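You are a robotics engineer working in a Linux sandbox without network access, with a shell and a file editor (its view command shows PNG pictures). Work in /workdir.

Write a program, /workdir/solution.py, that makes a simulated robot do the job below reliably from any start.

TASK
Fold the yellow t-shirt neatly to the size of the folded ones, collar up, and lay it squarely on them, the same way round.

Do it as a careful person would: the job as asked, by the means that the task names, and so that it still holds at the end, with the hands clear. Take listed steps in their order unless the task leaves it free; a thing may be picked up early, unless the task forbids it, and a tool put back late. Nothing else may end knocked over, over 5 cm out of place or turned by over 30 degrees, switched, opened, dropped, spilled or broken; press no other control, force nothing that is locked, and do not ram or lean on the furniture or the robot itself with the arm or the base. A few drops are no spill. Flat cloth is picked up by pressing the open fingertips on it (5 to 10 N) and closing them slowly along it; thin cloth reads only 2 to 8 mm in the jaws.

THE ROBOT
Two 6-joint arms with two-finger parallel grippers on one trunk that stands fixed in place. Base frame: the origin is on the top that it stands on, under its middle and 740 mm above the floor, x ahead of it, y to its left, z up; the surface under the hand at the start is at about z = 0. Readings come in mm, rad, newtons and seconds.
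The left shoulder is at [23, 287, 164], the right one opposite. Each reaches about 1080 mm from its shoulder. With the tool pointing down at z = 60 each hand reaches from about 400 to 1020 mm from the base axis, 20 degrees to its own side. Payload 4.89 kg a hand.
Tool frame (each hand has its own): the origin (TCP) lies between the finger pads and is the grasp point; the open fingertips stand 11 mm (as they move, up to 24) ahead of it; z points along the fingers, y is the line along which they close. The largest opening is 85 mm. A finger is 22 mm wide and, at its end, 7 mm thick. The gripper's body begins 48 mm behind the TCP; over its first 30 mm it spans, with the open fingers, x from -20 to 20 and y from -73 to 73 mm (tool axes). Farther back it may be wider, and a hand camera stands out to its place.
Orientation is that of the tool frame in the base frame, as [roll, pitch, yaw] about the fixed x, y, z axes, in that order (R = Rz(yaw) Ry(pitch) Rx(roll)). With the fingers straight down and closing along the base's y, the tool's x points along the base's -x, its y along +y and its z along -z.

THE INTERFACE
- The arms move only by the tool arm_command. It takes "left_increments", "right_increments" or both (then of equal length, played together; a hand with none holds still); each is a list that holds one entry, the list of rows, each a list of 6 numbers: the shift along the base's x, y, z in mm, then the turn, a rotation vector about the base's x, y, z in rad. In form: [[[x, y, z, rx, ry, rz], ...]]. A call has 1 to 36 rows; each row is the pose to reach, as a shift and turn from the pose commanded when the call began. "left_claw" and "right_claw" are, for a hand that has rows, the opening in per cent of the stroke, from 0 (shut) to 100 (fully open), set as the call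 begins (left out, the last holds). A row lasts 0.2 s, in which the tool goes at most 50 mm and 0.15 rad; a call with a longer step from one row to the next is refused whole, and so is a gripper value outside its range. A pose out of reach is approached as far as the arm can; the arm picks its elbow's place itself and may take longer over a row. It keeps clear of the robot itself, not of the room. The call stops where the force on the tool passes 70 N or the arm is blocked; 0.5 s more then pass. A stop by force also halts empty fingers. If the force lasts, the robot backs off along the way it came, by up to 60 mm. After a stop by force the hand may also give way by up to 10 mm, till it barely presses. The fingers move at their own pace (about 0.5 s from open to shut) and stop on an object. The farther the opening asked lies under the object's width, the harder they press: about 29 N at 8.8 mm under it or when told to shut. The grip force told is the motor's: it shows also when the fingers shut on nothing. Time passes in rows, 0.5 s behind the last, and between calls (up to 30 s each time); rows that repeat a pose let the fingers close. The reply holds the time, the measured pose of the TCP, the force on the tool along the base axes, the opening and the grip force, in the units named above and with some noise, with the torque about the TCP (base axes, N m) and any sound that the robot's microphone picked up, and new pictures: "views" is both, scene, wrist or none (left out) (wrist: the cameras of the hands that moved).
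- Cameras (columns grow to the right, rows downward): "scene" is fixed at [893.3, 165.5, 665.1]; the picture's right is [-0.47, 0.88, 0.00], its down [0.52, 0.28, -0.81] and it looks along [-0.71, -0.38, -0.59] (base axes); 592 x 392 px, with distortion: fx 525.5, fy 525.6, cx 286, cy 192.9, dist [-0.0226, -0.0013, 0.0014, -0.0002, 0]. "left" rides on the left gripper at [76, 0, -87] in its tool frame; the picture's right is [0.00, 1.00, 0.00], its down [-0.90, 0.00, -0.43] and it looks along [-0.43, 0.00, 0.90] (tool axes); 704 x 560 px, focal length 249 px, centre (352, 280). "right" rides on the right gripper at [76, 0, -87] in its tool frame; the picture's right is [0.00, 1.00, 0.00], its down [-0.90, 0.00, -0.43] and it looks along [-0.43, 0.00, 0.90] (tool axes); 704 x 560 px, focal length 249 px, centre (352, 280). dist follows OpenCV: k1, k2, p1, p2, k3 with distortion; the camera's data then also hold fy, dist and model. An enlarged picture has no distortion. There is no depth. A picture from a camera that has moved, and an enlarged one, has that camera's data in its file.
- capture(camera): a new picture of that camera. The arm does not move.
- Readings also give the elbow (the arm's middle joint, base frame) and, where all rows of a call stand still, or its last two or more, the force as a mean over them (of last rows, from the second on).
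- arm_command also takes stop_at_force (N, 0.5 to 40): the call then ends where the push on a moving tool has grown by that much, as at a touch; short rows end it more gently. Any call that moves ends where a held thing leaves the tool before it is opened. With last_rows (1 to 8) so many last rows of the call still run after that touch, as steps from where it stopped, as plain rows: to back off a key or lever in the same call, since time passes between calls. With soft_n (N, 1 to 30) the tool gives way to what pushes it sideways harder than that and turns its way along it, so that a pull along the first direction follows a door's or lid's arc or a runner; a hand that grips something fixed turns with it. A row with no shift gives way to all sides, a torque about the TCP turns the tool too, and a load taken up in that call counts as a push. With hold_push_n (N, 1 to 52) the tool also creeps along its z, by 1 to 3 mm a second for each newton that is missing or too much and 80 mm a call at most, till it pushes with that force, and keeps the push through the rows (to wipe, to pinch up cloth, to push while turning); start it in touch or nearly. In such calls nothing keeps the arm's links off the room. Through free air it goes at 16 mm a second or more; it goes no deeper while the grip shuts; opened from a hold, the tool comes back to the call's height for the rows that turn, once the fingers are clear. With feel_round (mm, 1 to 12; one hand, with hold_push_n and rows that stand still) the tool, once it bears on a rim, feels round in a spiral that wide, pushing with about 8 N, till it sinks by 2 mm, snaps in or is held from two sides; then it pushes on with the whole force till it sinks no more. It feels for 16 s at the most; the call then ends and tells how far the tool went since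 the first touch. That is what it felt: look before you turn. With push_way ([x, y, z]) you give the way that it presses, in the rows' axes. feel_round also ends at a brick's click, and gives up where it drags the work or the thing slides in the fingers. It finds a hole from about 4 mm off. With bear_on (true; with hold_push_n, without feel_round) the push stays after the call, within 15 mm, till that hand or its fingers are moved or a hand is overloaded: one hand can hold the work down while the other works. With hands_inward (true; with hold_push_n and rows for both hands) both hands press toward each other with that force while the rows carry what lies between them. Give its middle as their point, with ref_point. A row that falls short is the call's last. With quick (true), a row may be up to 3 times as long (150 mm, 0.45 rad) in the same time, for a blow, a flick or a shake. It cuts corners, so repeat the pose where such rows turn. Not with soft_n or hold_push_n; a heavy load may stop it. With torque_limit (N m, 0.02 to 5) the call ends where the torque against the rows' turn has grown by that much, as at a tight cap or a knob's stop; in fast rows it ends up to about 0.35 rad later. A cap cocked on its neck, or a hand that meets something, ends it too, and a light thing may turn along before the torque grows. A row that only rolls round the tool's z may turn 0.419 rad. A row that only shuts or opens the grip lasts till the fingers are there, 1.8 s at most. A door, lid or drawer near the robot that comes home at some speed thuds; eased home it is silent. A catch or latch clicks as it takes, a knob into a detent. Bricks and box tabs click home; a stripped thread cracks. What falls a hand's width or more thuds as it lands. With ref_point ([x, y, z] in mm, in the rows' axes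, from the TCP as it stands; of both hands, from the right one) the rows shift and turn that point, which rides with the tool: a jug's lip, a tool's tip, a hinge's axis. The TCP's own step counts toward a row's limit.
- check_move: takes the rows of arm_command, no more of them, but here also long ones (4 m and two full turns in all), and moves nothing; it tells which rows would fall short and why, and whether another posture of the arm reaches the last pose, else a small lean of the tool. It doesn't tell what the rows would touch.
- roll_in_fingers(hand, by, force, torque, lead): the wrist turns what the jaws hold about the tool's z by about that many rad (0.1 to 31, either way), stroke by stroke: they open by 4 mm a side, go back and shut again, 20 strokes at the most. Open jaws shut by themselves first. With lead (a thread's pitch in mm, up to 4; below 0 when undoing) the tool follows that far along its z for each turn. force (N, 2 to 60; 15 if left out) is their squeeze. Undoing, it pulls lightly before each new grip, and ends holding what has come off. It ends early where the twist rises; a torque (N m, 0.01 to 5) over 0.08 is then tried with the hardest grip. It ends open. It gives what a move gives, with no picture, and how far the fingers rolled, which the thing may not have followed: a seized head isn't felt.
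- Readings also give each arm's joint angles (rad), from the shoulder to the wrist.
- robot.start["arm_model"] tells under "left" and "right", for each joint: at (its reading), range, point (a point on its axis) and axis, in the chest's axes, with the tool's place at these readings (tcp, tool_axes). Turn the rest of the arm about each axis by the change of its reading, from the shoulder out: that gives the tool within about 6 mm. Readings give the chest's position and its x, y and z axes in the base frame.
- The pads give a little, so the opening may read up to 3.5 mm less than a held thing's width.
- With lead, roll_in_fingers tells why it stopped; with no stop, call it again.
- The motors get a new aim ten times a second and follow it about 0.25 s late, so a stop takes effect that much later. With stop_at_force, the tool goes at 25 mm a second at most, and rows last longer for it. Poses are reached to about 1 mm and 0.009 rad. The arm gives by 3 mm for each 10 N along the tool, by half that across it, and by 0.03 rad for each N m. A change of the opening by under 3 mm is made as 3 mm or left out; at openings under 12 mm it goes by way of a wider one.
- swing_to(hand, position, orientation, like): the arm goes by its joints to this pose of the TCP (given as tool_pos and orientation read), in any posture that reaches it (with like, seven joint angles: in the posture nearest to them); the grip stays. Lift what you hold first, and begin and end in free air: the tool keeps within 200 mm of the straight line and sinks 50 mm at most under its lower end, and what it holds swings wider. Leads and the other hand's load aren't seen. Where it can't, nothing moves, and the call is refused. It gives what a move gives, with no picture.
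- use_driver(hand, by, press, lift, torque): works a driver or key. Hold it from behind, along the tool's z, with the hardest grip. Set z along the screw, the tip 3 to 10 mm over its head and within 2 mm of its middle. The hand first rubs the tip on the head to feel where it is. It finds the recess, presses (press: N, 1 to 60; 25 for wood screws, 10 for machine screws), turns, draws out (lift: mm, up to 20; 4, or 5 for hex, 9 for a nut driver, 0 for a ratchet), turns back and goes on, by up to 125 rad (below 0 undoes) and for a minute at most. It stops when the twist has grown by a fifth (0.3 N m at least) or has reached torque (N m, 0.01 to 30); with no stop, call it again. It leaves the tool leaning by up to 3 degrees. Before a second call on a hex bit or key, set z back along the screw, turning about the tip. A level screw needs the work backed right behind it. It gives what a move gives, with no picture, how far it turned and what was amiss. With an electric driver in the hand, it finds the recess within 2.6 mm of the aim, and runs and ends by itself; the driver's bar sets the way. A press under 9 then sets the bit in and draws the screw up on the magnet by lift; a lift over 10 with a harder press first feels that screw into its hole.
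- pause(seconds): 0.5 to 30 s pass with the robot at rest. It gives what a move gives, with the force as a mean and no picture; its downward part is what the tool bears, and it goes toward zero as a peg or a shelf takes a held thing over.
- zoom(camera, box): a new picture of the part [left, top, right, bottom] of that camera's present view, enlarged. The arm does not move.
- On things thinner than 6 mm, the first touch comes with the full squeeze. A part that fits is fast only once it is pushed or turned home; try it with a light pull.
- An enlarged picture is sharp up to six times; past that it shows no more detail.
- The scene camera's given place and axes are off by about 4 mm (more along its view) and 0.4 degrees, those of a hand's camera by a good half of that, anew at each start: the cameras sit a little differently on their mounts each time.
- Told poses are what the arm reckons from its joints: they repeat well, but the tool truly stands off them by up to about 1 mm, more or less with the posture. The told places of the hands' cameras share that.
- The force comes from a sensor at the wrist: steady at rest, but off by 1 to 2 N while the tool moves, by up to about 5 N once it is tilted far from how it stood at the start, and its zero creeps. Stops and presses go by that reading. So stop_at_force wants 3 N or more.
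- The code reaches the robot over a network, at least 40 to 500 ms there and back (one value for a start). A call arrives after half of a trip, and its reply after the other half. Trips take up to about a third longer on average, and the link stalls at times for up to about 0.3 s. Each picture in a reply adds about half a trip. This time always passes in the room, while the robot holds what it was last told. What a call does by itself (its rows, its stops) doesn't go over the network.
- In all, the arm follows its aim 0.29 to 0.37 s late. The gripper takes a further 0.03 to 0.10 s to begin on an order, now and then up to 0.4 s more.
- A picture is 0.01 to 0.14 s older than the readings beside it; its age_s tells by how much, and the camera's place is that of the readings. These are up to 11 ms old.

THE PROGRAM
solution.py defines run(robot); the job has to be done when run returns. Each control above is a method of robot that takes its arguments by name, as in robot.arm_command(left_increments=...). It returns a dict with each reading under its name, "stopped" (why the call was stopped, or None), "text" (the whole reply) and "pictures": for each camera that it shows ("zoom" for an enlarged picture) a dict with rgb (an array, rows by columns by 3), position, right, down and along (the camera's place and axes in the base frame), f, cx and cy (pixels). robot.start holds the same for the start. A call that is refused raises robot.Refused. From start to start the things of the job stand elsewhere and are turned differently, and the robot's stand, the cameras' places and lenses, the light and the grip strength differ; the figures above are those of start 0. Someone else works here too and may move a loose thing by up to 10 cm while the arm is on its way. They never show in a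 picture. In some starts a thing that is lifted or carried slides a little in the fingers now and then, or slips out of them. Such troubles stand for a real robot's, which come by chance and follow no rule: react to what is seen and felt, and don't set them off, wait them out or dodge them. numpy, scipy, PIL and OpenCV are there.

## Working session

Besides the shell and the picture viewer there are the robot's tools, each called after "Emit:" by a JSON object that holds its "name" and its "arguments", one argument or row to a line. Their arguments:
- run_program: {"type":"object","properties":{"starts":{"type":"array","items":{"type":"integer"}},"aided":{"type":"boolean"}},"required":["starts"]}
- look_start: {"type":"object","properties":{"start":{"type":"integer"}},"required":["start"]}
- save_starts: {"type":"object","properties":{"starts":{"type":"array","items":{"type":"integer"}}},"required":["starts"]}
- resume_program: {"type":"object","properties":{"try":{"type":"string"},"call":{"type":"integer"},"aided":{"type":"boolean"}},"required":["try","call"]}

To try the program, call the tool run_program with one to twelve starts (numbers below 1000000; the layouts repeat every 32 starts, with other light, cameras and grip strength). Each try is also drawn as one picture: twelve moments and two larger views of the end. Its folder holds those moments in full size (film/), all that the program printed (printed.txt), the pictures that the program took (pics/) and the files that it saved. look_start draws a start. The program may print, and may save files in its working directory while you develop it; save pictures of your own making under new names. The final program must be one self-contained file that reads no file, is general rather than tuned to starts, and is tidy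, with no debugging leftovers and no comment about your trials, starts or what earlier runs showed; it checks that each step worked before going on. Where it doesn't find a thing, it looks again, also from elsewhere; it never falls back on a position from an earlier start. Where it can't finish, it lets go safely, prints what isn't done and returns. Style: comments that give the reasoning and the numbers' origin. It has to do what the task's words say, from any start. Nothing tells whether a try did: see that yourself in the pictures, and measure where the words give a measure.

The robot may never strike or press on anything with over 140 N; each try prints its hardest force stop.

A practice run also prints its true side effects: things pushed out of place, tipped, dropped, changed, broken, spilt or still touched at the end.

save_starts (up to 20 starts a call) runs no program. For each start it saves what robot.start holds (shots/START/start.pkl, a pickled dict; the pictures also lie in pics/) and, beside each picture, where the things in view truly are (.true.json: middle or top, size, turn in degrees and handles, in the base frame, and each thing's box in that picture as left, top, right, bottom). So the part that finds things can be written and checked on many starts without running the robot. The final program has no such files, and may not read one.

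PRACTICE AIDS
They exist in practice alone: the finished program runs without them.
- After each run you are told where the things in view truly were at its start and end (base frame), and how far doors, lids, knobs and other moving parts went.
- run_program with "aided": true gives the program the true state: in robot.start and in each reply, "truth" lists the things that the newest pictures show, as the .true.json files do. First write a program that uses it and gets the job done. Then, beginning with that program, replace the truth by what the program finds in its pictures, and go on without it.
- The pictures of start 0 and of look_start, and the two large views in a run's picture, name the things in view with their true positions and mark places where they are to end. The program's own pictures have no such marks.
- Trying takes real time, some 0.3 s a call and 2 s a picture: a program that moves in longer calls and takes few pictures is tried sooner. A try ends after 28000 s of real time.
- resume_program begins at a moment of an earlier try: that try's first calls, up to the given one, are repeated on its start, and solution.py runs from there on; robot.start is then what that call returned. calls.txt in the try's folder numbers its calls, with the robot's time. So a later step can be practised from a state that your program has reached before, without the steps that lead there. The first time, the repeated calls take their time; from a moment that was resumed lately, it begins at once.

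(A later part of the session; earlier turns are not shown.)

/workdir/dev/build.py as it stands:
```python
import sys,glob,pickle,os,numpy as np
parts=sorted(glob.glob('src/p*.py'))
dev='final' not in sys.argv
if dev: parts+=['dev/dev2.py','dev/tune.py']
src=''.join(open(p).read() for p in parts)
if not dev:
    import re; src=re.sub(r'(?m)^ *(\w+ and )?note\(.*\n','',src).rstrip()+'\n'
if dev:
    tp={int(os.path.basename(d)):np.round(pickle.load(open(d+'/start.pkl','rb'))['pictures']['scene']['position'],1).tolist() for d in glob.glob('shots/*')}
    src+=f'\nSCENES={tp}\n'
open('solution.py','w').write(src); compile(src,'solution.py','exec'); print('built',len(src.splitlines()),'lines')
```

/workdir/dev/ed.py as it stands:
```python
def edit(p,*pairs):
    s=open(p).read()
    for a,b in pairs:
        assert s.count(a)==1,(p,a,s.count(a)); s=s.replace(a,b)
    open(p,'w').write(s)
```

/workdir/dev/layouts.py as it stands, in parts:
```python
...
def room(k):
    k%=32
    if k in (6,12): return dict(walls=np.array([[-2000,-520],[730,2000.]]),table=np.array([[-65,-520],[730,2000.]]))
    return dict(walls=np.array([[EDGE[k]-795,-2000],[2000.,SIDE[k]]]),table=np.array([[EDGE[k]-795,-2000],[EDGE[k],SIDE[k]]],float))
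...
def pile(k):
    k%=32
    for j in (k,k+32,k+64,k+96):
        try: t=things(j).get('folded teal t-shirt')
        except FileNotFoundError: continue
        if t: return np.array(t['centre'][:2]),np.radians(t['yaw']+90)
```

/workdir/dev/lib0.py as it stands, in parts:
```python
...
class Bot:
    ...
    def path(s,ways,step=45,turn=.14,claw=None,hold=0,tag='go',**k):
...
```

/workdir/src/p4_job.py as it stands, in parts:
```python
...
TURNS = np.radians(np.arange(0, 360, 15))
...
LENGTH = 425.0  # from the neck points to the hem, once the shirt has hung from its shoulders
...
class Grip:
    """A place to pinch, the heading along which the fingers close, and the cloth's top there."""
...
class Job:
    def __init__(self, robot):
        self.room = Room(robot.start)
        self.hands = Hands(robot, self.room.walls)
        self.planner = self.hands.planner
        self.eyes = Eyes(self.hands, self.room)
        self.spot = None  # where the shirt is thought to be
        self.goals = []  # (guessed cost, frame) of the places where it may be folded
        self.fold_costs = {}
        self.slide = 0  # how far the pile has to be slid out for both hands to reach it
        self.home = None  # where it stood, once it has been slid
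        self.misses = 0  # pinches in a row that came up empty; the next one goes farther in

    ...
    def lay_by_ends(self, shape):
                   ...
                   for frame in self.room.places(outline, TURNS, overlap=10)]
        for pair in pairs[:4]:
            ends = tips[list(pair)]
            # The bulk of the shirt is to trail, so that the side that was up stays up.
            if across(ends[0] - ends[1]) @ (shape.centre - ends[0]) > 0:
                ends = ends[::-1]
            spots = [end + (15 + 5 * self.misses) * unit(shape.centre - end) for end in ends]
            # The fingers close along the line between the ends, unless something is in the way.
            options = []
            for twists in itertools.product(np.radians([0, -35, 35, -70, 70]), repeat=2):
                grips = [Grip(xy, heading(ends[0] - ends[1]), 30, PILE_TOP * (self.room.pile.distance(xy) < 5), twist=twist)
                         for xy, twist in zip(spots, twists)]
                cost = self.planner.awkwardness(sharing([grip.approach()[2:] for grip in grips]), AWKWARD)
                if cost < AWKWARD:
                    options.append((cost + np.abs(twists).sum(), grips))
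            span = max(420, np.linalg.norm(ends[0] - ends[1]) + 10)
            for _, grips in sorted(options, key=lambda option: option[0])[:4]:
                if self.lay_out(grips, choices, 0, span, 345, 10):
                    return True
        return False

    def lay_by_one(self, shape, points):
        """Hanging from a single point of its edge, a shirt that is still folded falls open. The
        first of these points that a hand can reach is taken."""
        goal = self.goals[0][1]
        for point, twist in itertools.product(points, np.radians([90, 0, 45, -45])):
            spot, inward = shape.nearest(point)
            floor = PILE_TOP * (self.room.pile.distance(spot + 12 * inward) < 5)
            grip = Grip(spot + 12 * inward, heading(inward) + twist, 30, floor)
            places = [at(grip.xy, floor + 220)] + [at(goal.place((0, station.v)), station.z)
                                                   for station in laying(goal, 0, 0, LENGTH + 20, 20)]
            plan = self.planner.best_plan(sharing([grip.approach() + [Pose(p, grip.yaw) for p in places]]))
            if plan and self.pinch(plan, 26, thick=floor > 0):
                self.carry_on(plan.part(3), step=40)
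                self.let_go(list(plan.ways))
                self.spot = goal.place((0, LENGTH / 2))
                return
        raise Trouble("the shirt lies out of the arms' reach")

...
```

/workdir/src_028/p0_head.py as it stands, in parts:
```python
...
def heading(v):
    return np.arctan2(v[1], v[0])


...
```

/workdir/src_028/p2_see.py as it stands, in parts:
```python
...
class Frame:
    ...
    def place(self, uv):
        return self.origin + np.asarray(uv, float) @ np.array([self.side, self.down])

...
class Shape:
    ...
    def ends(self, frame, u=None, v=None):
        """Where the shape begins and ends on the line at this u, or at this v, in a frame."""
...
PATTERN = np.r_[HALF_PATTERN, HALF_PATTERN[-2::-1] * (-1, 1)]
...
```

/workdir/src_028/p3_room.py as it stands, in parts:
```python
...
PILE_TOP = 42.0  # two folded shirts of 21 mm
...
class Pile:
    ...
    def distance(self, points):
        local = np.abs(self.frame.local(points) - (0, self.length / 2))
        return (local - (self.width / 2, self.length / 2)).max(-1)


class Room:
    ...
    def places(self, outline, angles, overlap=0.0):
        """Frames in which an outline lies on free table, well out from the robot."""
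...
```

```bash
cd /workdir; sed -n 360,710p src/p4_job.py
```

```text
    def lay_by_hem(self, shape, frame):
        """Hanging upside down, the shirt unrolls a collar or shoulder that was tucked under it."""
        local, grips = frame.local(shape.outline), []
        for side in (-1, 1):
            corner = local[(local @ (side, 1)).argmax()]
            if np.linalg.norm(corner - (side * 150, LENGTH - 20)) > 90:
                return None
            grips.append(Grip(frame.place(corner - (side * 17, 14)), frame.angle + np.pi / 2))
        choices = [(cost, Frame(goal.place((0, LENGTH)), goal.angle + np.pi)) for cost, goal in self.goals]
        return self.lay_out(grips, choices, 14, 290, LENGTH - 30, 30)

    def spread(self):
        """Work on the shirt until it lies flat and face down. Returns its silhouette and frame."""
        laid = None  # the frame, if it has just been laid from its shoulders
        stuck = False  # whether it has just been laid from its ends, which should have opened it
        self.misses = 0
        for _ in range(12):
            if self.misses:
                laid, stuck = None, False
            shape = self.find_shirt()
            fit = fit_shirt(shape)
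            frame, misfit = on_neck(shape, fit.frame)
            note("spread", score=fit.score, area=shape.area, misfit=misfit, print=shape.print_area, at=frame.origin, angle=np.degrees(frame.angle))
            face_up, neck_out = shape.print_area > 100, misfit < CLEAN_NECK and neck_points_show(shape, frame)
            if shape.area > HEAPED:
                if neck_out and not face_up and lies_flat(shape, frame) and self.can_finish(on_axis(shape, frame)):
                    return shape, frame
                if laid and not neck_out and self.lay_by_hem(shape, laid):
                    laid = None
                    continue
                # If hanging from the shoulders left much of it hidden, a flap was caught in a pinch.
                promising = (neck_out and shape.area > 112000) if laid else (neck_out or misfit < 7 and not face_up)
                if promising and self.misses < 3:
                    laid = self.lay_by_shoulders(shape, frame if neck_out else fit.frame, face_up)
                    if laid:
                        stuck = False
                        continue
            stuck = not (stuck and shape.area < 0.75 * HEAPED) and self.misses < 5 and self.lay_by_ends(shape)
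            if not stuck:
                tips = sorted(shape.tips(), key=lambda tip: -np.linalg.norm(tip - shape.centre))
                self.lay_by_one(shape, [*frame.place([(51, 0), (-51, 0)])] * int(neck_out) + tips)
            laid = None
        raise Trouble("the shirt does not come to lie flat")

    # ---- folding

    def side_track(self, frame, side, uv, height=15):
        """The pinch gathers cloth and the bend uses some, which brings the fold 7 mm farther in."""
        fold = self.room.pile.width / 2 - np.interp(uv[1], (127, 407), SIDE_INSETS[side])
        return folding(Grip(frame.place(uv), frame.angle + np.pi / 2, 8),
                       frame.place((side * 2 * (fold + 7) - uv[0], uv[1])), height, 15)

    def side_plan(self, frame, side, spots, height):
        """Both spots at once if the arms can; else with a sleeve taken nearer its seam, or singly."""
        tight = [(min(u, 165), v) for u, v in spots]
        for chosen in (spots, tight, spots[:1], tight[:1]):
            if len(chosen) == 1 or np.linalg.norm(np.subtract(*chosen)) > 120:
                plan = self.planner.best_plan(sharing([self.side_track(frame, side, (side * u, v), height)
                                                       for u, v in chosen]))
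                if plan:
                    return plan
        return None

    def fold_sides(self, shape, frame):
        """Fold each side over onto the back, by its sleeve and its hem corner, until nothing of
        it sticks out. Returns the silhouette and frame of the strip."""
        frame, half = on_axis(shape, frame), self.room.pile.width / 2
        for side, height in ((1, 15), (-1, 22)):
            for attempt in range(4):
                local, spots = frame.local(shape.outline) * (side, 1), []
                upper, lower = local[local[:, 1] < 250], local[local[:, 1] >= 250]
                if upper[:, 0].max() > half + 21:
                    spots.append(upper[upper[:, 0] > upper[:, 0].max() - 2].mean(0) + (-17, 3))
                if lower[:, 0].max() > half + 21:
                    out = lower[lower[:, 0] > half + 15]
                    v = out[(out @ (1, 1)).argmax(), 1] - 18
                    spots.append(((side * shape.ends(frame, v=v)).max() - 12, v))
                note("side", side=side, spots=np.array(spots))
                if not spots:
                    break
                plan = self.side_plan(frame, side, spots, height)
                if attempt == 3 or not plan:
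                    raise Trouble("a side cannot be folded in")
                if self.pinch(plan, 26):
                    self.carry_on(plan.part(3), step=32)
                    self.let_go(list(plan.ways), sweep=-side * frame.side)
                shape = self.find_shirt(8)
                moved, misfit = on_neck(shape, frame)
                note("neck", misfit=misfit, shift=frame.local(moved.origin))
                # The neck is found to about 4 mm; more than that, and the fold has dragged the shirt.
                if misfit < CLEAN_NECK and np.linalg.norm(moved.origin - frame.origin) > 7:
                    hem = frame.place((0, LENGTH))
                    frame = Frame(moved.origin, heading(hem - moved.origin))
        return shape, frame

    # ---- onto the pile

    def halving_tracks(self, frame, spots):
        """This thicker pinch and bend bring the fold 15 mm farther in."""
        fold = self.room.pile.length - END_INSET
        return [folding(Grip(frame.place((u, v)), frame.angle, 20), frame.place((u, 2 * (fold + 15) - v)), 24, 35)
                for u, v in spots]

    def halve(self, shape, frame):
        """Fold the hem over to the shoulders. The fingers take the flaps with it. Returns the frame."""
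        for _ in range(3):
            frame = centred(shape, frame)
            length = np.mean([shape.ends(frame, u=u)[1] for u in (-50, 0, 50)])
            note("strip", length=length, widths=np.array([shape.ends(frame, v=v) for v in (60, 150, 250, 380)]))
            spots = [(u, shape.ends(frame, u=u)[1] - 12) for u in shape.ends(frame, v=length - 28)[::-1] + (-20, 20)]
            plan = self.planner.best_plan(sharing(self.halving_tracks(frame, spots)))
            if not plan:
                break
            if self.pinch(plan, 30, thick=True):
                self.carry_on(plan.part(3), step=32)
                self.let_go(HANDS, sweep=-frame.down)
                self.spot = frame.place((0, 110))
                return frame
            shape = self.find_shirt(8)
        raise Trouble("the hem cannot be taken")

    def carrying_plan(self, edge, length, span, pile, on_pile=False):
        """The plan that lifts the package by its folded edge, where the frame `edge` begins, and
        lays it on the pile, collar first. Coming from the table, it is turned over by that."""
        floor, way = (PILE_TOP, -1) if on_pile else (0, 1)
        start = Frame(edge.place((0, -12)), edge.angle + np.pi * on_pile)
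        grips = [Grip(start.place((side * span / 2, 0)), start.angle, 35, floor) for side in (1, -1)]
        hang, end = PILE_TOP + length - 12, 0.2 * pile.length + 0.8 * length - 17
        # The grippers lean the way they go, unless that is toward the robot.
        wish = lean_to(pile.frame.down, 35 * (pile.frame.down[0] > 0))
        # Held by its fold, the hem half stands 55 mm out and would be run over. A quick move back
        # that lasts half a swing throws it to the collar end just as it touches down.
        for back in (14, 24):
            landing = [(back + 150, hang + 30), (back + 75, hang + 25), (back, hang + 15), (back, hang - 33),
                       (back + 35, hang - 47), (back + 75, hang - 61), (152, PILE_TOP + 105),
                       (end, PILE_TOP + 22), (end + 14, PILE_TOP + 40), (end + 14, PILE_TOP + 100)]
            # The side that was folded last opens more as it hangs, so the landing begins 6 mm off.
            asides, leans = [-6] * 6 + [-3, 0, 0, 0], [0.5] * 6 + [0.7, 1, 1, 0.5]
            stations = [Station(start, -40 * way, floor + 130, span), Station(start, -100 * way, hang + 30, span)]
            stations += [Station(Frame(pile.frame.place((u, v)), pile.frame.angle + np.pi), 0, z, span, lean * wish)
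                         for (v, z), u, lean in zip(landing, asides, leans)]
            plan = self.planner.best_plan(carrying(grips, stations), together=[5])
            if plan:
                return plan
        return None

    def package_plan(self, shape, frame, pile, on_pile=False):
        """The carrying plan for a package with this silhouette, whose collar end is at the frame."""
        ends = [shape.ends(frame, u=u)[1] for u in (55, -55)]
        sides, length = shape.ends(frame, v=min(ends) - 30), np.mean(ends) - shape.ends(frame, u=0)[0]
        note("package", ends=np.array(ends), length=length, u=np.array([shape.ends(frame, v=v) for v in (60, 120, min(ends) - 30)]))
        edge = Frame(frame.place((sides.mean(), np.mean(ends) - 2)),
                     frame.angle - np.arctan2(ends[0] - ends[1], 110) / 2)
        # The fingers take it 15 mm inside its sides, or as near to that as the arms allow.
        plans = (self.carrying_plan(edge, length - 8 * on_pile, np.ptp(sides) - 30 + change, pile, on_pile)
                 for change in (0, 8, -10, -20))
        return next(filter(None, plans), None)

    def carry(self, plan):
        """Follow a carrying plan. Returns whether the package could be taken."""
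        if not self.pinch(plan, 50, thick=True):
            return False
        note("landing")
        # It swings with a period of about four rows. Landing askew it would stay so, hence the
        # gentle pace and the rest before the landing.
        self.follow(plan.part(3, 5), step=30, ramp=4)
        self.hands.stay(HANDS, 8)
        self.spot = self.room.pile.centre
        self.hands.swing(plan.points(6, 10))
        self.follow(plan.part(11, 12), step=26, ramp=3)
        self.hands.stay(HANDS, opening=36)
        self.hands.move(plan.part(13), step=20)
        return True

    def reach_pile(self, places, opening, tilt=(0.0, 0.0)):
        """Plan one hand's way through places (v, z) along the pile's middle, and go to the second."""
        frame = self.room.pile.frame
        plan = self.planner.best_plan(sharing([[Pose(at(frame.place((0, v)), z), frame.angle, "level", tilt)
                                                for v, z in places]]))
        if not plan:
            raise Trouble("the pile is out of reach")
        self.hands.travel({hand: plan.ways[hand][1] if hand in plan.ways else parked(hand) for hand in HANDS})
        self.hands.stay(plan.ways, opening=opening)
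        self.follow(plan.part(1, 1), step=25)
        return plan

    def slide_out(self, distance):
        """Under fingertips that press with 15 N the folded shirts slide together, lagging by 4 mm."""
        top, end = PILE_TOP - 10, 144 + distance  # open fingertips stand 10 mm higher than shut ones
        plan = self.reach_pile([(140, 120), (140, top + 14), (140, top - 8), (end, top), (end, 120)], 60)
        self.home = self.room.pile.centre if self.home is None else self.home
        self.hands.move(plan.part(2, 2), step=6, stop_at_force=5)
        self.hands.stay(plan.ways, 3, hold_push_n=15)
        self.hands.move(plan.part(3, 3), step=6, hold_push_n=15)
        self.hands.move(plan.part(4))
        self.room.pile = self.room.pile.moved(distance)

    def slide_back(self):
        """Push the pile home from its folded end, with the fingertips under the new shirt's edge."""
        def middle():
            near = pile.distance(GRID) < 130
            return self.eyes.look(pile.centre, lambda rgb: near & (yellow(rgb) | teal(rgb)), PILE_TOP).centre

        for _ in range(3):
            if self.slid() < 20:
                return
            pile = self.room.pile
            before, start, end = middle(), pile.length + 40, pile.length - 2 - self.slid()
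            plan = self.reach_pile([(start, 120), (start, -4), (end, -4), (end + 20, -4), (end + 35, 120)],
                                   85, lean_to(pile.frame.down, 32))
            self.hands.move(plan.part(2, 2), step=8, stop_at_force=20)
            self.hands.move(plan.part(3), step=25)
            self.room.pile = pile.moved((middle() - before) @ pile.frame.down)
            self.spot = self.room.pile.centre
            note("slid", left=self.slid())
        if self.slid() >= 20:
            raise Trouble("the pile is not back in its place")

    def stack(self, frame):
        """Carry the package to the pile. If both hands cannot get there, the pile is slid out first."""
        for _ in range(4):
            self.find_pile()
            pile, shape = self.room.pile, self.find_shirt(15).hull()
            # It will grow by some 10 mm each way when it is turned over.
            size = np.ptp(frame.local(shape.outline), axis=0) + 10
            if np.abs(size - (pile.width, pile.length)).max() > 40:
                raise Trouble("the folded shirt is not the size of the others")
            for distance in self.room.slides()[self.slide > 0 and self.home is None:]:
                plan = self.package_plan(shape, frame, pile.moved(distance))
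                if plan:
                    break
            else:
                break
            if distance:
                self.slide_out(distance)
            elif self.carry(plan):
                return
        raise Trouble("the folded shirt cannot be taken to the pile")

    def inspect(self):
        """The shirt's silhouette on the pile, and what is wrong with it, if anything."""
        shape = self.find_shirt(PILE_TOP + 14)
        note("result", **measures(shape, self.room.pile))
        return shape, flaw_of(shape, self.room.pile)

    def fold_and_stack(self):
        """One go at the job. Returns what is wrong with the outcome, if anything."""
        if not self.goals:
            self.find_pile()
            note("room", table=self.room.table, pile=self.room.pile.centre, angle=np.degrees(self.room.pile.frame.angle), size=np.array([self.room.pile.width, self.room.pile.length]))
            self.choose_goals()
            note("goals", slide=self.slide, n=len(self.goals), best=np.array([[c * 100, np.degrees(f.angle), *f.place((0, 207))] for c, f in self.goals[:3]]))
        self.stack(self.halve(*self.fold_sides(*self.spread())))
        shape, flaw = self.inspect()
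        # Lifting it off and landing it again cures a skew or a crease, and costs far less than a new fold.
        pile = self.room.pile
        if flaw or abs(skew_of(shape, pile)) > 14 or shape.creases(pile.frame) > 4.7:
            plan = self.package_plan(shape.hull(), pile.frame, pile, on_pile=True)
            if plan and self.carry(plan):
                shape, flaw = self.inspect()
        return flaw

    def take_off(self):
        """Lift the shirt off the pile by a neck point, where no other layer lies under it."""
        shape = self.find_shirt(PILE_TOP + 6)
        self.lay_by_one(shape, self.room.pile.frame.place([(51, -25), (-51, -25), (95, 0), (-95, 0)]))


def centred(shape, frame):
    """The frame moved and turned so that it runs down the middle of a strip from its neck points."""
    top, bottom = (np.mean([shape.ends(frame, v=v + step) for step in (-10, 0, 10)]) for v in (65, 365))
    frame = Frame(frame.place((top - (bottom - top) * 65 / 300, 0)), frame.angle + np.arctan2(bottom - top, 300))
    return Frame(frame.place((0, np.mean([shape.ends(frame, u=u)[0] for u in (-51, 0, 51)]) - 6)), frame.angle)


def on_axis(shape, frame):
    """The frame turned so that it runs from the neck to the middle of the hem."""
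    hem = np.mean([shape.ends(frame, v=v) for v in (320, 340, 360)])
    return Frame(frame.origin, frame.angle + np.arctan2(hem, 340))


def lies_flat(shape, frame):
    """Flat, the shirt covers 133 000 mm2, with both shoulders and both hem corners in place."""
    if shape.area < 124000 or shape.ends(frame, u=0)[1] < LENGTH - 22:
        return False
    frame = on_axis(shape, frame)
    spots = [(side * u, v) for side in (1, -1) for u, v in ((155, 120), (120, 385))]
    return sample(shape.depth, frame.place(spots)).min() > 0


def skew_of(shape, pile):
    """How far the collar end of a shirt on the pile lies to one side of its folded end."""
    return shape.ends(pile.frame, v=55).mean() - shape.ends(pile.frame, v=185).mean()


def flaw_of(shape, pile):
    """What the task's measures find wrong with a shirt on the pile, or None."""
    local, size = pile.frame.local(shape.outline), np.array([pile.width, pile.length])
    # Blur and the raised rim make the silhouette 2 mm too large all round.
    low, high = local.min(0) + 2, local.max(0) - 2
    if np.abs(high - low - size).max() > TOLERANCE:
        return "the shirt is not the size of the others"
    # A strip 25 mm wide of the shirt below would show as 5000 mm2.
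    edges = np.array([low, high - size]) + (pile.width / 2, 0)
    if np.abs(edges).max() > TOLERANCE or shape.bare_area > 5000:
        return "the shirt does not lie squarely on the pile"
    sides = np.array([shape.ends(pile.frame, v=v) for v in range(55, 196, 10)]) * (-1, 1)
    if (sides - np.median(sides, 0)).max() > 16:
        return "something sticks out of the folded shirt"
    # With so little of the shoulders beside it, the neckline is found to about 12 mm only.
    middle = Frame(pile.frame.place(((low[0] + high[0]) / 2, low[1])), pile.frame.angle)
    neck, misfit = on_neck(shape, middle)
    if shape.print_area < 300 or misfit > 7 or abs(middle.local(neck.origin)[0]) > 35:
        return "the collar does not show in the middle on top"
    if shape.creases(pile.frame) > 6.5:
        return "the folded shirt is not smooth"
    return None


def run(robot):
    job, undone, stacked = Job(robot), [], False
    for _ in range(3):
        try:
            if stacked:
                stacked = False
                job.take_off()
            flaw, stacked = job.fold_and_stack(), True
        except Trouble as trouble:
            note("trouble", why=trouble)
            flaw = trouble
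            job.put_down()
        if not flaw:
            break
        print("Setback:", flaw)
    else:
        undone.append(flaw)
    for step in (job.slide_back, job.withdraw):
        try:
            step()
        except Trouble as trouble:
            undone.append(trouble)
    for what in undone:
        print("Not done:", what)
```

```bash
cd /workdir; cat src/p2_see.py src/p3_room.py
```

```text
# ---------------------------------------------------------------- seeing

CELL = 2.0  # mm for each pixel of a top view
CORNER = np.array([-120.0, -900.0])  # the top view covers all of the table that a hand can reach
GRID = CORNER + CELL * np.stack(np.meshgrid(np.arange(460), np.arange(900), indexing="ij"), -1)


def project(picture, points):
    """Pixels of points in the base frame; NaN for those that the camera cannot show."""
    rays = np.asarray(points, float) - picture["position"]
    depth = rays @ picture["along"]
    depth = np.where(depth > 1, depth, np.nan)
    x, y = rays @ picture["right"] / depth, rays @ picture["down"] / depth
    if picture.get("dist") is not None:
        k1, k2, p1, p2, k3 = picture["dist"]
        r2 = np.where(x * x + y * y < 1.5, x * x + y * y, np.nan)
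        gain = 1 + r2 * (k1 + r2 * (k2 + r2 * k3))
        x, y = (x * gain + 2 * p1 * x * y + p2 * (r2 + 2 * x * x),
                y * gain + 2 * p2 * x * y + p1 * (r2 + 2 * y * y))
    return np.stack([picture["cx"] + picture["f"] * x,
                     picture["cy"] + picture.get("fy", picture["f"]) * y], -1)


def top_view(picture, height, rows=None, box=...):
    """The picture's first rows as seen straight from above, true to scale at this height, and
    where that view is valid."""
    pixels = project(picture, np.insert(GRID[box], 2, height, axis=-1))
    pixels = np.nan_to_num(pixels, nan=-9.0).astype(np.float32)
    rgb = cv2.GaussianBlur(np.asarray(picture["rgb"], np.float32)[:rows], (0, 0), 0.7)
    seen = (pixels >= 0).all(-1) & (pixels <= np.array(rgb.shape[1::-1]) - 1).all(-1)
    return cv2.remap(rgb, pixels[..., 0], pixels[..., 1], cv2.INTER_LINEAR), seen


def sample(image, points):
    cells = (np.asarray(points, float) - CORNER) / CELL
    flat = ndimage.map_coordinates(image, cells.reshape(-1, 2).T, order=1, mode="nearest")
    return flat.reshape(cells.shape[:-1])


def largest(mask):
    labels, count = ndimage.label(ndimage.binary_opening(mask))
    if not count:
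        return np.zeros_like(mask)
    return ndimage.binary_fill_holes(labels == np.bincount(labels[labels > 0]).argmax())


def yellow(rgb):
    """The shirt has under half as much blue as green, table tops 0.6 and more even in the shade.
    Brown wood is told apart by its red."""
    red, green, blue = np.moveaxis(rgb, -1, 0)
    return (blue < 0.57 * green - 2) & (green > 15) & (red < 1.45 * green) & (red > 0.85 * green)


def teal(rgb):
    """The folded shirt on top has hardly any red; the robot's blue caps have 0.6 of their green."""
    red, green, blue = np.moveaxis(rgb, -1, 0)
    return (red < 0.45 * green) & (green > 0.65 * blue) & (green > 10)


def printed(rgb):
    """The red and the blue of the print, which is on the shirt's front only."""
    red, green, blue = np.moveaxis(rgb, -1, 0)
    return (red > 1.8 * green + 5) | (blue > 1.3 * red + 5)


def blur(image, mask, size):
    """The image blurred from the cells of a mask alone."""
    weight = mask.astype(np.float32)
    return (cv2.GaussianBlur(image * weight, (0, 0), size)
            / np.maximum(cv2.GaussianBlur(weight, (0, 0), size), 1e-3))


def brightness(rgb):
    return np.log(rgb.sum(-1) + 5)


def relief(pictures, mask):
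    """The cloth's height at each cell of a mask: that at which two pictures of it, taken from
    different places, show the same grain."""
    box = ndimage.find_objects(mask.astype(int))[0]
    inner = ndimage.binary_erosion(mask)[box]
    levels, likeness = np.arange(0, 80, 4.0), []
    for level in levels:
        lights = [brightness(top_view(picture, level, box=box)[0]) for picture in pictures]
        a, b = (light - blur(light, inner, 2.5) for light in lights)
        ab, aa, bb = (blur(product, inner, 4) for product in (a * b, a * a, b * b))
        likeness.append(ab / np.sqrt(aa * bb + 1e-12))
    return levels[np.argmax(likeness, 0)][mask[box]]


def find_rim(views, axis, sign, beyond):
    """Where the table ends along an axis, or None: the nearest straight line farther out than
    `beyond` along which the pale top turns dark."""
    dark = looked = 0
    for rgb, seen in views:
        light = rgb.sum(-1)
        pale = seen & (rgb.min(-1) > 0.55 * rgb.max(-1))
        inner = ndimage.binary_erosion(pale, iterations=2)
        valid = ndimage.binary_erosion(seen, iterations=3)
        valid &= np.roll(inner, 5 * sign, axis) & np.roll(inner, 9 * sign, axis)
        valid &= ~ndimage.binary_dilation(seen & (rgb.min(-1) < 0.3 * rgb.max(-1)), iterations=2)
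        darkest = ndimage.minimum_filter1d(light, 3, axis)
        dark += (valid & (darkest < 0.72 * np.roll(light, 5 * sign, axis))).sum(1 - axis)
        looked += valid.sum(1 - axis)
    places = CORNER[axis] + CELL * np.arange(len(dark))
    found = places[(dark > 0.7 * looked) & (dark * CELL > 80) & (sign * places > beyond)]
    return sign * (sign * found).min() if len(found) else None


class Frame:
    """A place and direction on the table: v runs along `down`, u across it."""

    def __init__(self, origin, angle):
        self.origin, self.angle = np.asarray(origin, float), float(angle)
        self.down = direction(angle)
        self.side = across(self.down)

    def place(self, uv):
        return self.origin + np.asarray(uv, float) @ np.array([self.side, self.down])

    def local(self, xy):
        return (np.asarray(xy, float) - self.origin) @ np.array([self.side, self.down]).T


class Shape:
    """A silhouette on the table."""

    def __init__(self, mask, rgb=None):
        self.mask, self.rgb = mask, rgb
        if rgb is not None:
            self.print_area = (printed(rgb) & (ndimage.distance_transform_edt(mask) > 3)).sum() * CELL ** 2
            self.bare_area = (teal(rgb) & (ndimage.distance_transform_edt(~mask) < 30)).sum() * CELL ** 2
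        self.area = mask.sum() * CELL ** 2
        self.points = GRID[mask]
        self.centre = self.points.mean(0)
        contours, _ = cv2.findContours(mask.astype(np.uint8), cv2.RETR_EXTERNAL, cv2.CHAIN_APPROX_NONE)
        self.outline = CORNER + CELL * max(contours, key=len)[:, 0, ::-1]
        inside, outside = ndimage.distance_transform_edt(mask), ndimage.distance_transform_edt(~mask)
        self.depth = ndimage.gaussian_filter(CELL * np.where(mask, inside - 0.5, 0.5 - outside), 0.8)

    def hull(self):
        """The silhouette with its bays filled, such as the one that the print makes at a fold."""
        corners = cv2.convexHull(np.argwhere(self.mask)[:, ::-1])
        return Shape(cv2.fillConvexPoly(np.zeros(self.mask.shape, np.uint8), corners, 1) > 0)

    def creases(self, frame):
        """By how many per cent the light varies, over a finger's width, on the plain cloth between
        the collar and the print of a folded shirt. On smooth cloth that is 2 to 4."""
        v = (GRID - self.centre) @ frame.down
        plain = ndimage.binary_erosion(yellow(self.rgb), iterations=3) & (self.depth > 25) & (np.abs(v + 4) < 41)
        light = brightness(self.rgb)
        return 100 * (blur(light, plain, 1.5) - blur(light, plain, 7))[plain].std() if plain.any() else np.inf

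    def outward(self, points):
        """The outline's outward normal at or near these points."""
        slope = np.stack([sample(self.depth, points - step) - sample(self.depth, points + step)
                          for step in 4 * np.eye(2)], -1)
        return slope / np.maximum(np.linalg.norm(slope, axis=-1, keepdims=True), 1e-6)

    def tips(self):
        """The points of the outline that stand farther from the middle than their neighbours."""
        reach = ndimage.gaussian_filter1d(np.linalg.norm(self.outline - self.centre, axis=1), 2, mode="wrap")
        return self.outline[reach == ndimage.maximum_filter1d(reach, 25, mode="wrap")]

    def nearest(self, point):
        """The outline's nearest point, and its inward normal averaged over a finger's width."""
        spot = self.outline[np.linalg.norm(self.outline - point, axis=1).argmin()]
        around = self.outline[np.linalg.norm(self.outline - spot, axis=1) < 15]
        return spot, -unit(self.outward(around).mean(0))

    def ends(self, frame, u=None, v=None):
        """Where the shape begins and ends on the line at this u, or at this v, in a frame."""
        local = frame.local(self.outline)
        axis, place = (0, u) if v is None else (1, v)
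        hits = local[np.abs(local[:, axis] - place) < 2.5, 1 - axis]
        if not len(hits):
            raise Trouble("the shirt does not lie where it should")
        return np.array([hits.min(), hits.max()])


# Half the outline of the shirt lying flat, in mm: u across, v down from the neck points. It runs
# from the back of the neck over the shoulder, round the sleeve and down the side to the hem.
HALF_PATTERN = np.array([[0, 15], [20, 13], [38, 7], [51, 0], [62, 9], [142, 48], [246, 124],
                         [186, 203], [152, 187], [153, 405], [0, 405]], float)
PATTERN = np.r_[HALF_PATTERN, HALF_PATTERN[-2::-1] * (-1, 1)]


def spaced(line, step):
    """Points at even steps along a line, and the normals to its right."""
    run = np.r_[0, np.cumsum(np.linalg.norm(np.diff(line, axis=0), axis=1))]
    marks = np.arange(step / 2, run[-1], step)
    points, ahead, behind = (np.stack([np.interp(marks + d, run, c) for c in line.T], 1)
                             for d in (0, 3, -3))
    along = ahead - behind
    return points, -across(along.T).T / np.linalg.norm(along, axis=1, keepdims=True)


EDGE_STEP = 7.0
EDGE, EDGE_NORMALS = spaced(PATTERN, EDGE_STEP)
# Any fold makes a straight edge too, so the straight sides and the hem count for less.
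EDGE_WEIGHTS = np.where(EDGE[:, 1] > 230, 0.5, 1.0)


class Fit:
    """The pattern laid over a silhouette, and the parts of its edge that the outline follows."""

    def __init__(self, shape, frame):
        self.shape = shape
        for tolerance in (8.0, 5.0, 4.0, 4.0):
            self.frame = frame
            points = frame.place(EDGE)
            depth, outward = sample(shape.depth, points), shape.outward(points)
            facing = (outward * (frame.place(EDGE_NORMALS) - frame.origin)).sum(1)
            self.match = np.exp(-(depth / tolerance) ** 2) * (facing > 0.85)
            # One Gauss-Newton step for shift and turn; the small diagonal holds what nothing fixes.
            centre = frame.place((0, 150))
            jacobian = np.c_[outward, (across((points - centre).T).T * outward).sum(1) / 200]
            weighted = jacobian.T * self.match
            step = np.linalg.solve(weighted @ jacobian + 0.5 * np.eye(3), weighted @ depth)
            angle = frame.angle + step[2] / 200
            frame = Frame(centre + step[:2] - 150 * direction(angle), angle)
        pattern = PATTERN.astype(np.float32)
        spots = self.frame.local(shape.points[::25])
        self.outside = shape.area * np.mean(
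            [cv2.pointPolygonTest(pattern, tuple(spot), True) < -10 for spot in spots])
        self.score = EDGE_STEP * (self.match * EDGE_WEIGHTS).sum() - self.outside / 150


def fit_shirt(shape):
    """The best place for the pattern. Each pair of edge points that face the same way votes."""
    rim = shape.outline[::3]
    rim_normals, peaks = shape.outward(rim), []
    for angle in np.radians(np.arange(0, 360, 3)):
        frame = Frame((0, 0), angle)
        i, k = np.nonzero(frame.place(EDGE_NORMALS) @ rim_normals.T > 0.96)
        cells = ((rim[k] - frame.place(EDGE[i] - (0, 150)) - shape.centre) / 5 + 50).astype(int)
        near = ((cells >= 0) & (cells < 100)).all(1)
        votes = np.bincount(cells[near] @ (100, 1), EDGE_WEIGHTS[i][near], 10000).reshape(100, 100)
        votes = cv2.GaussianBlur(votes, (0, 0), 0.8)
        cell = np.array(np.unravel_index(votes.argmax(), votes.shape))
        peaks.append((votes.max(), shape.centre + 5 * (cell - 49.5) - 150 * frame.down, angle))
    peaks.sort(key=lambda peak: -peak[0])
    return max((Fit(shape, Frame(*peak[1:])) for peak in peaks[:30]), key=lambda fit: fit.score)


def on_neck(shape, frame):
    """The frame moved so that the neckline, with its two points, lies where the pattern has it."""
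    local = frame.local(shape.outline)
    us, best = np.arange(-68, 69, 2.0), (np.inf, 0, 0)
    tops = np.array([local[np.abs(local[:, 0] - u) < 1.5, 1].min(initial=999)
                     for u in np.arange(-108, 109, 2.0)])
    for first in range(41):
        offsets = tops[first:first + len(us)] - np.interp(np.abs(us), *HALF_PATTERN[:6].T)
        slant = np.polyval(np.polyfit(us, offsets, 1), us)
        best = min(best, ((offsets - slant).std(), 2 * first - 40, offsets.mean()))
    misfit, u, v = best
    return Frame(frame.place((u, v)), frame.angle), misfit


def neck_points_show(shape, frame):
    """Each stands 12 mm out from the outline beside it, unless it is tucked under."""
    for side in (1, -1):
        tops = [shape.ends(frame, u=side * u)[0] for u in (22, 46, 51, 56, 68)]
        if (tops[0] + tops[-1]) / 2 - min(tops[1:-1]) < 5:
            return False
    return True


# ---------------------------------------------------------------- the room

PILE_TOP = 42.0  # two folded shirts of 21 mm
CLEAR_ROWS = 312  # below this row a hand camera sees its own fingers
LOOK_BOX = [162, 10, 542, CLEAR_ROWS]  # from LOOK_HEIGHT it shows 650 by 700 mm of the table
LOOK_HEIGHT, LOOK_LEAN, CAMERA_BEHIND = 500.0, (0.0, 0.1), 64.0
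POSTS = np.array([[0, 0, 65], [60, 420, 85], [60, -420, 85]])  # the mast's and the arms' feet


class Pile:
    """The top folded shirt. Its frame begins at the collar end and runs to the folded edge."""

    def __init__(self, shape):
        self.centre, size, angle = cv2.minAreaRect(shape.outline.astype(np.float32))
        self.centre = np.array(self.centre)
        # The colour test loses 5 to 6 mm all round, where the edge curves into shadow.
        self.width, self.length = min(size) + 11, max(size) + 11
        angle = np.radians(angle) + np.pi / 2 * (size[1] > size[0])
        # Of the collar end only the two neck points reach the rectangle.
        v = (shape.points - self.centre) @ direction(angle)
        angle += np.pi * ((v > max(size) / 2 - 14).sum() < (v < 14 - max(size) / 2).sum())
        self.frame = Frame(self.centre - self.length / 2 * direction(angle), angle)

    def moved(self, distance):
        """The pile as it would lie so much farther along its length."""
        pile, shift = copy.copy(self), distance * self.frame.down
        pile.centre, pile.frame = self.centre + shift, Frame(self.frame.origin + shift, self.frame.angle)
        return pile

    def distance(self, points):
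        local = np.abs(self.frame.local(points) - (0, self.length / 2))
        return (local - (self.width / 2, self.length / 2)).max(-1)


class Room:
    """The table's bounds (least and greatest x, y), the walls, and the pile."""

    def __init__(self, start):
        # Until a rim is seen, only the room that the robot itself takes up counts as free.
        self.table = np.array([[-220.0, -520.0], [650.0, 520.0]])
        self.walls = self.table.copy()
        self.pile = None
        self.measure([start["pictures"][hand] for hand in HANDS])

    def measure(self, pictures, open_ends=False):
        """Find the rims. With open_ends the pictures cover both ends, so no rim means none near."""
        views = [top_view(picture, 0, CLEAR_ROWS) for picture in pictures]
        front = find_rim(views, 0, 1, 300)
        if front:
            self.table[1, 0] = front
            # The hands start as far out as 650 mm, so a nearer rim can have no wall behind it.
            self.walls[1, 0] = front if front > 650 else 2000
        views = [(rgb, seen & (GRID[..., 0] < self.table[1, 0] - 6)) for rgb, seen in views]
        for end, sign in enumerate((-1, 1)):
            side = find_rim(views, 1, sign, 480)
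            if side or open_ends:
                self.table[end, 1] = self.walls[end, 1] = side or 900 * sign

    @staticmethod
    def from_posts(points):
        return (np.linalg.norm(points[:, None] - POSTS[:, :2], axis=2) - POSTS[:, 2]).min(1)

    def free(self, points):
        """How far (mm) each point is inside the free part of the table."""
        return np.min([(points - self.table[0]).min(1), (self.table[1] - points).min(1),
                       self.from_posts(points), self.pile.distance(points) - 33], 0)

    def slides(self):
        """The distances by which the pile can be slid toward its folded edge and stay on the table."""
        pile = self.pile
        corners = pile.frame.place([(-pile.width / 2, pile.length), (pile.width / 2, pile.length)])
        ends = {distance: corners + distance * pile.frame.down for distance in (90, 120, 45)}
        return [0] + [distance for distance, end in ends.items() if self.from_posts(end).min() > 30
                      and (end > self.table[0]).all() and (end < self.table[1] + (15, 0)).all()]

    def places(self, outline, angles, overlap=0.0):
        """Frames in which an outline lies on free table, well out from the robot."""
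        rim, _ = spaced(np.r_[outline, outline[:1]], 20)
        for angle in angles:
            turned = Frame((0, 0), angle).place(np.r_[rim, outline])
            x = min(self.table[1, 0] - 6 - turned[:, 0].max(), 400 - turned[:, 0].mean())
            for y in np.arange(-300, 301, 25) - turned[:, 1].mean():
                if self.free(turned + (x, y)).min() >= -overlap:
                    yield Frame((x, y), angle)


class Eyes:
    """Takes pictures from straight above, with the other hand out of the way."""

    def __init__(self, hands, room):
        self.hands, self.room = hands, room

    def over(self, xy):
        """The pose with the camera above a place, or as near to that as the room allows."""
        tip = np.clip((xy[0] + CAMERA_BEHIND, xy[1]), self.room.walls[0] + 110, self.room.walls[1] - 110)
        return Pose((max(tip[0], 260), tip[1], LOOK_HEIGHT), 0, wish=LOOK_LEAN)

    def search(self, colour):
        """Roughly where the largest patch of a colour is, looking from several places."""
        for x, spread in ((370, 230), (300, 380), (420, 130)):
            self.hands.travel({"left": self.over((x, spread)), "right": self.over((x, -spread))})
            pictures = [self.hands.robot.capture(camera=hand)["pictures"][hand] for hand in HANDS]
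            self.room.measure(pictures, open_ends=True)
            self.hands.planner.known.clear()
            views = [top_view(picture, 25, CLEAR_ROWS) for picture in pictures]
            mask = max((largest(colour(rgb) & seen & self._on_table()) for rgb, seen in views), key=np.sum)
            if mask.sum() * CELL ** 2 > 8000:
                return GRID[mask].mean(0)
        raise Trouble("a shirt is nowhere to be seen")

    def _on_table(self):
        return ((GRID > self.room.table[0]) & (GRID < self.room.table[1] + 30)).all(-1)

    def _picture(self, hand, xy):
        other = other_than(hand)
        self.hands.travel({hand: self.over(xy), other: parked(other)})
        return self.hands.robot.zoom(camera=hand, box=LOOK_BOX)["pictures"]["zoom"]

    def heights(self, shape):
        """The heights of a shape's points. One camera takes both views, so its errors cancel."""
        hand = "left" if shape.centre[1] > 0 else "right"
        return relief([self._picture(hand, shape.centre + (0, y)) for y in (-80, 80)], shape.mask)

    def look(self, centre, colour, height):
        """The whole silhouette of the thing of this colour, expected near centre."""
        for _ in range(4):
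            if centre is None:
                centre = self.search(colour)
            rgb, seen = top_view(self._picture("left" if centre[1] > 0 else "right", centre), height)
            mask = largest(colour(rgb) & seen & self._on_table())
            if mask.sum() * CELL ** 2 < 8000:
                centre = None
                continue
            shape = Shape(mask, rgb)
            cut_off = (ndimage.binary_dilation(mask, iterations=2) & ~seen).any()
            # Seen aslant, a raised edge would seem to lie farther out than it does.
            if not cut_off and np.linalg.norm(shape.centre - centre) < 110:
                return shape
            centre = (shape.outline.min(0) + shape.outline.max(0)) / 2
        raise Trouble("a shirt cannot be seen whole")
```

```bash
cd /workdir; cp -r src src_029; cat > tmp/e.py <<'E'
import sys; sys.path.insert(0,'dev')
from ed import edit
edit('src/p4_job.py',
("""        goals = []
        for frame in self.room.places(np.clip(PATTERN * (1, LENGTH / 405), (-215, 0), (215, LENGTH)), TURNS, overlap=15):
""","""        goals, outline = [], np.clip(PATTERN * (1, LENGTH / 405), (-215, 0), (215, LENGTH))
        for frame in self.room.places(outline, TURNS, overlap=15):
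"""),
("""            options = []
            for twists in itertools.product(np.radians([0, -35, 35, -70, 70]), repeat=2):
                grips = [Grip(xy, heading(ends[0] - ends[1]), 30, PILE_TOP * (self.room.pile.distance(xy) < 5), twist=twist)
                         for xy, twist in zip(spots, twists)]
""","""            options, closing = [], heading(ends[0] - ends[1])
            for twists in itertools.product(np.radians([0, -35, 35, -70, 70]), repeat=2):
                grips = [Grip(xy, closing, 30, self.room.floor(xy), twist=twist)
                         for xy, twist in zip(spots, twists)]
"""),
("""            floor = PILE_TOP * (self.room.pile.distance(spot + 12 * inward) < 5)
""","""            floor = self.room.floor(spot + 12 * inward)
"""))
edit('src/p3_room.py',
("""    def free(self, points):
""","""    def floor(self, xy):
        \"\"\"The height of what the shirt would rest on at a place.\"\"\"
        return PILE_TOP * (self.pile.distance(xy) < 5)

    def free(self, points):
"""))
E
python3 tmp/e.py; python3 dev/build.py; cat dev/fake.py; cat dev/all.sh
```

```text
built 1746 lines
# kinematic stand-in with a cartoon cloth: checks reach, call forms and program flow
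import sys,os,time; sys.path.insert(0,'/workdir/dev')
import numpy as np,cv2
from scipy.spatial.transform import Rotation as R
import layouts as LY
from util import project,load
EXTRA={12:(np.array([229,-243.]),np.radians(-10)),4:(np.array([283,356.]),np.radians(162))}
def rot(a): return np.array([[np.cos(a),-np.sin(a)],[np.sin(a),np.cos(a)]])
HEAP=np.load('/workdir/tmp/heap.npy')
OP1=np.array([[-215,-12],[215,-12],[225,60],[150,130],[95,215],[140,235],[125,335],[20,310],[-60,268],[-75,272],[-85,252],[-105,228],[-128,212],[-150,208],[-152,192],[-205,120],[-228,30]],float)
class Fake:
    class Refused(Exception): pass
    def __init__(s,k,g):
        s.k=k; s.g=g; s.start=LY.start(k); s.r=dict(s.start); s.r['pictures']={}; s.room=LY.room(k); s.mingap=99
        t=LY.things(k)['yellow t-shirt']; C=np.array(t['corners'])[:,:2]; oc=np.array(t['own_corners'])[:,:2]
        i,j=max(((i,j) for i in range(4) for j in range(4)),key=lambda ij:np.linalg.norm(C[ij[0]]-C[ij[1]]))
        A,B=sorted([C[i],C[j]],key=lambda p:np.linalg.norm(oc[2:]-p,axis=1).min()); s.A=A; s.B=B; s.ab=None
        g['relief']=lambda pics,mask: 40.-30*(np.linalg.norm(g['GRID'][mask]-B,axis=1)<70)
        s.poly=g['Frame'](A,g['heading'](B-A)).place(HEAP); s.state='heap'; s.z=4; s.print=None
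        pc,pa=LY.pile(k) or EXTRA[k%32]; s.T=g['Frame'](pc-109*g['direction'](pa+np.pi),pa+np.pi); s.held=None
    def tip(s,h):
        return np.array(s.r[h+'_tool_pos'])+24*R.from_euler('xyz',s.r[h+'_orientation']).as_matrix()[:,2]
    def arm_command(s,**a):
        r=dict(s.r); g=s.g; F=g['Frame']; hs=[h for h in('left','right') if h+'_increments' in a]
        assert len({len(a[h+'_increments'][0]) for h in hs})==1
        for h in hs:
            rows=np.array(a[h+'_increments'][0]); assert 1<=len(rows)<=36
            assert np.linalg.norm(np.diff(np.r_[[[0]*6],rows][:,:3],axis=0),axis=1).max()<=50*(1+2*a.get('quick',0))
            Q=R.from_rotvec(np.r_[[[0]*3],rows[:,3:]]); assert (Q[1:]*Q[:-1].inv()).magnitude().max()<=.15*(1+2*a.get('quick',0))
            j=list(r[h+'_joint angles']); m=1 if h=='right' else -1; yaw=m*(j[0]-j[-1])
            for A in (Q*R.from_euler('xyz',r[h+'_orientation'])).as_matrix():
                pv=np.cross([0,0,-1],A[:,2]); y=R.from_rotvec(-g['unit'](pv)*np.arctan2(np.linalg.norm(pv),-A[2,2])).apply(A[:,1]); yaw+=g['wrap'](g['heading'](y)-np.pi/2-yaw)
            j[-1]=j[0]-m*yaw; r[h+'_joint angles']=j
            r[h+'_tool_pos']=(r[h+'_tool_pos']+rows[-1,:3]).tolist(); r[h+'_orientation']=(Q[-1]*R.from_euler('xyz',r[h+'_orientation'])).as_euler('xyz').tolist()
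            if h+'_claw' in a: r[h+'_opening']=max(a[h+'_claw']*.85,2.3)
        r['time_s']=round(r['time_s']+.2*len(rows)+.8,1); r['stopped']=None; s.r=r
        c=a.get(hs[0]+'_claw')
        if a.get('stop_at_force')==20 or a.get('hold_push_n')==15:
            d=rows[-1,:2]; d=(d@s.T.down); d-=40*min(np.sign(d),0); s.T=F(s.T.place((0,d)),s.T.angle)
            if s.state=='pile': s.poly=s.poly+d*s.T.down
        if c==0: s.held={h:s.tip(h)[:2] for h in hs}
        elif c and s.held: s.drop({h:s.tip(h)[:2] for h in s.held}); s.held=None
        return r
    def drop(s,now):
        g=s.g; F=g['Frame']; a=np.array(list(s.held.values())); b=np.array(list(now.values())); P=g['PATTERN']*(1,425/405)
        if 250>s.T.local(b.mean(0))[1]>-20 and abs(s.T.local(b.mean(0))[0])<30 and s.state in('folding',):
            s.strip=s.poly; s.poly=s.T.place([[-92,22],[-62,9],[-51,0],[-38,7],[-20,13],[0,15],[20,13],[38,7],[51,0],[62,9],[92,22],[92,220],[-92,220]]); s.z=56; s.state='pile'; return
        if s.state=='pile':
            if s.T.local(b.mean(0))[1]>-20 and abs(s.T.local(b.mean(0))[0])<30: return
            s.poly=s.strip; s.z=8; s.state='folding'; return
        if s.state=='heap':
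            s.ab=max(np.linalg.norm(a-P_,axis=1).min() for P_ in (s.A,s.B))<45
            i=np.linalg.norm(a-s.A,axis=1).argmin(); d=g['heading'](b[1-i]-b[i])
            s.poly=b.mean(0)+OP1[:,:1]*g['direction'](d)+OP1[:,1:]*g['direction'](d-np.pi/2); s.state='op1'
            s.F=F(b.mean(0)-127*g['direction'](d)+244*g['direction'](d-np.pi/2),d+np.radians(42))
            Q=s.F.place(P); n=g['direction'](d-np.pi/2); t=(Q-b.mean(0))@n; s.poly=Q-np.minimum(t+12,0)[:,None]*n
            Q=s.F.place(g['spaced'](P,4)[0]); t=(Q-b.mean(0))@n; s.poly=Q-np.minimum(t+12,0)[:,None]*n
        elif s.state=='op1' or abs(s.F.local(a.mean(0))[0])<30 and s.state=='flat':
            i=s.F.local(a)[:,0].argmax(); ang=g['heading'](b[i]-b[1-i])-np.pi/2
            s.F=F(b.mean(0)-54*g['direction'](ang),ang); s.poly=s.F.place(np.clip(g['spaced'](P,4)[0],(-220,-9),(220,999))); s.state='flat'
        else:
            L=s.F.local(s.poly); p,q=s.F.local(a.mean(0)),s.F.local(b.mean(0)); m=(p+q)/2; s.state='folding'
            if abs(p[0]-q[0])>abs(p[1]-q[1]): L[:,0]=np.minimum(L[:,0],m[0]-7) if p[0]>q[0] else np.maximum(L[:,0],m[0]+7)
            elif p[1]>q[1]: L[:,1]=np.minimum(L[:,1],m[1]-8)
            else: L[:,1]=np.maximum(L[:,1],m[1]+8)
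            s.poly=s.F.place(L)
    def pic(s,h,box=None):
        ax=R.from_euler('xyz',s.r[h+'_orientation']).as_matrix()
        c=dict(position=s.r[h+'_tool_pos']+ax@[76,0,-87],right=ax@[0,1,0],down=ax@[-.9024,0,-.4309],along=ax@[-.4309,0,.9024],f=249.,cx=352.,cy=280.); W,H=704,560
        if box:
            z=704/(box[2]-box[0]); c.update(f=249*z,cx=(352-box[0])*z,cy=(280-box[1])*z); H=int((box[3]-box[1])*z)
        im=np.full((H,W,3),(90,85,80),np.uint8)
        def fill(P,z,col):
            P=np.concatenate([np.linspace(a,b,30) for a,b in zip(P,np.roll(P,-1,0))]) if len(P)==4 else P
            uv=project(c,np.c_[P,np.full(len(P),z)]); uv=uv[np.isfinite(uv).all(1)]
            cv2.fillPoly(im,[np.round(np.clip(uv,-2e4,2e4)*16).astype(np.int32)],col,cv2.LINE_AA,4)
        t=np.clip(s.room['table'],(-150,-1200),(2000,1200))
        for e,col in((8,(40,30,20)),(0,(170,168,155))): fill(np.array([[t[0,0],t[0,1]-e],[t[1,0]+e,t[0,1]-e],[t[1,0]+e,t[1,1]+e],[t[0,0],t[1,1]+e]]),0,col)
        fill(s.T.place([[-89,22],[-51,0],[-30,12],[30,12],[51,0],[89,22],[89,216],[-89,216]]),32,(10,100,110)); fill(s.poly,s.z,(180,150,25))
        if s.state=='pile': fill(s.T.place([[-15,150],[15,150],[15,180],[-15,180]]),s.z,(200,30,30))
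        c['rgb']=im; return c
    def pause(s,seconds): return s.r
    def zoom(s,camera,box): return dict(pictures={'zoom':s.pic(camera,box)})
    def capture(s,camera): return {} if camera=='scene' else dict(pictures={camera:s.pic(camera)})
if __name__=='__main__':
    src=open('/workdir/solution.py').read(); tune={}
    args=[a for a in sys.argv[1:] if '=' not in a]
    for a in sys.argv[1:]:
        if '=' in a: tune.update(eval('dict('+a+')'))
    for k in args:
        d=f'/workdir/tmp/f{k}'; os.makedirs(d,exist_ok=True); os.chdir(d)
        if os.path.exists('log.txt'): os.remove('log.txt')
        g={}; exec(compile(src,'solution.py','exec'),g); g.get('TUNE',{}).update(tune); t=time.time(); f=Fake(int(k),g); import io,contextlib
        with contextlib.redirect_stdout(io.StringIO()): g['run'](f)
        L=open('log.txt').read().splitlines() if os.path.exists('log.txt') else []
        print(k,'AB' if f.ab else '--',f'{time.time()-t:.0f}s sim {f.r["time_s"]:.0f}',[l.split('angle=')[1].split('.')[0] for l in L if l.startswith('@ spread')][1:],'cost',' '.join(l.split('cost=')[1].split()[0] if 'cost=' in l else 'X' for l in L if l.startswith(('@ lay','@ plan','@ noplan'))),[l.split('flaw=')[-1][:30] if 'flaw=' in l else l[:60] for l in L if l.startswith(('@ result','@ trouble','@ slid'))] or L[-1:],flush=True)
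cd /workdir; export OMP_NUM_THREADS=1 OPENBLAS_NUM_THREADS=1
(python3 dev/fake.py $(seq 0 2 31) "$@" > tmp/all0.txt 2>&1 & python3 dev/fake.py $(seq 1 2 31) "$@" > tmp/all1.txt 2>&1; wait); cat tmp/all0.txt tmp/all1.txt | sort -n | cut -c1-190
```

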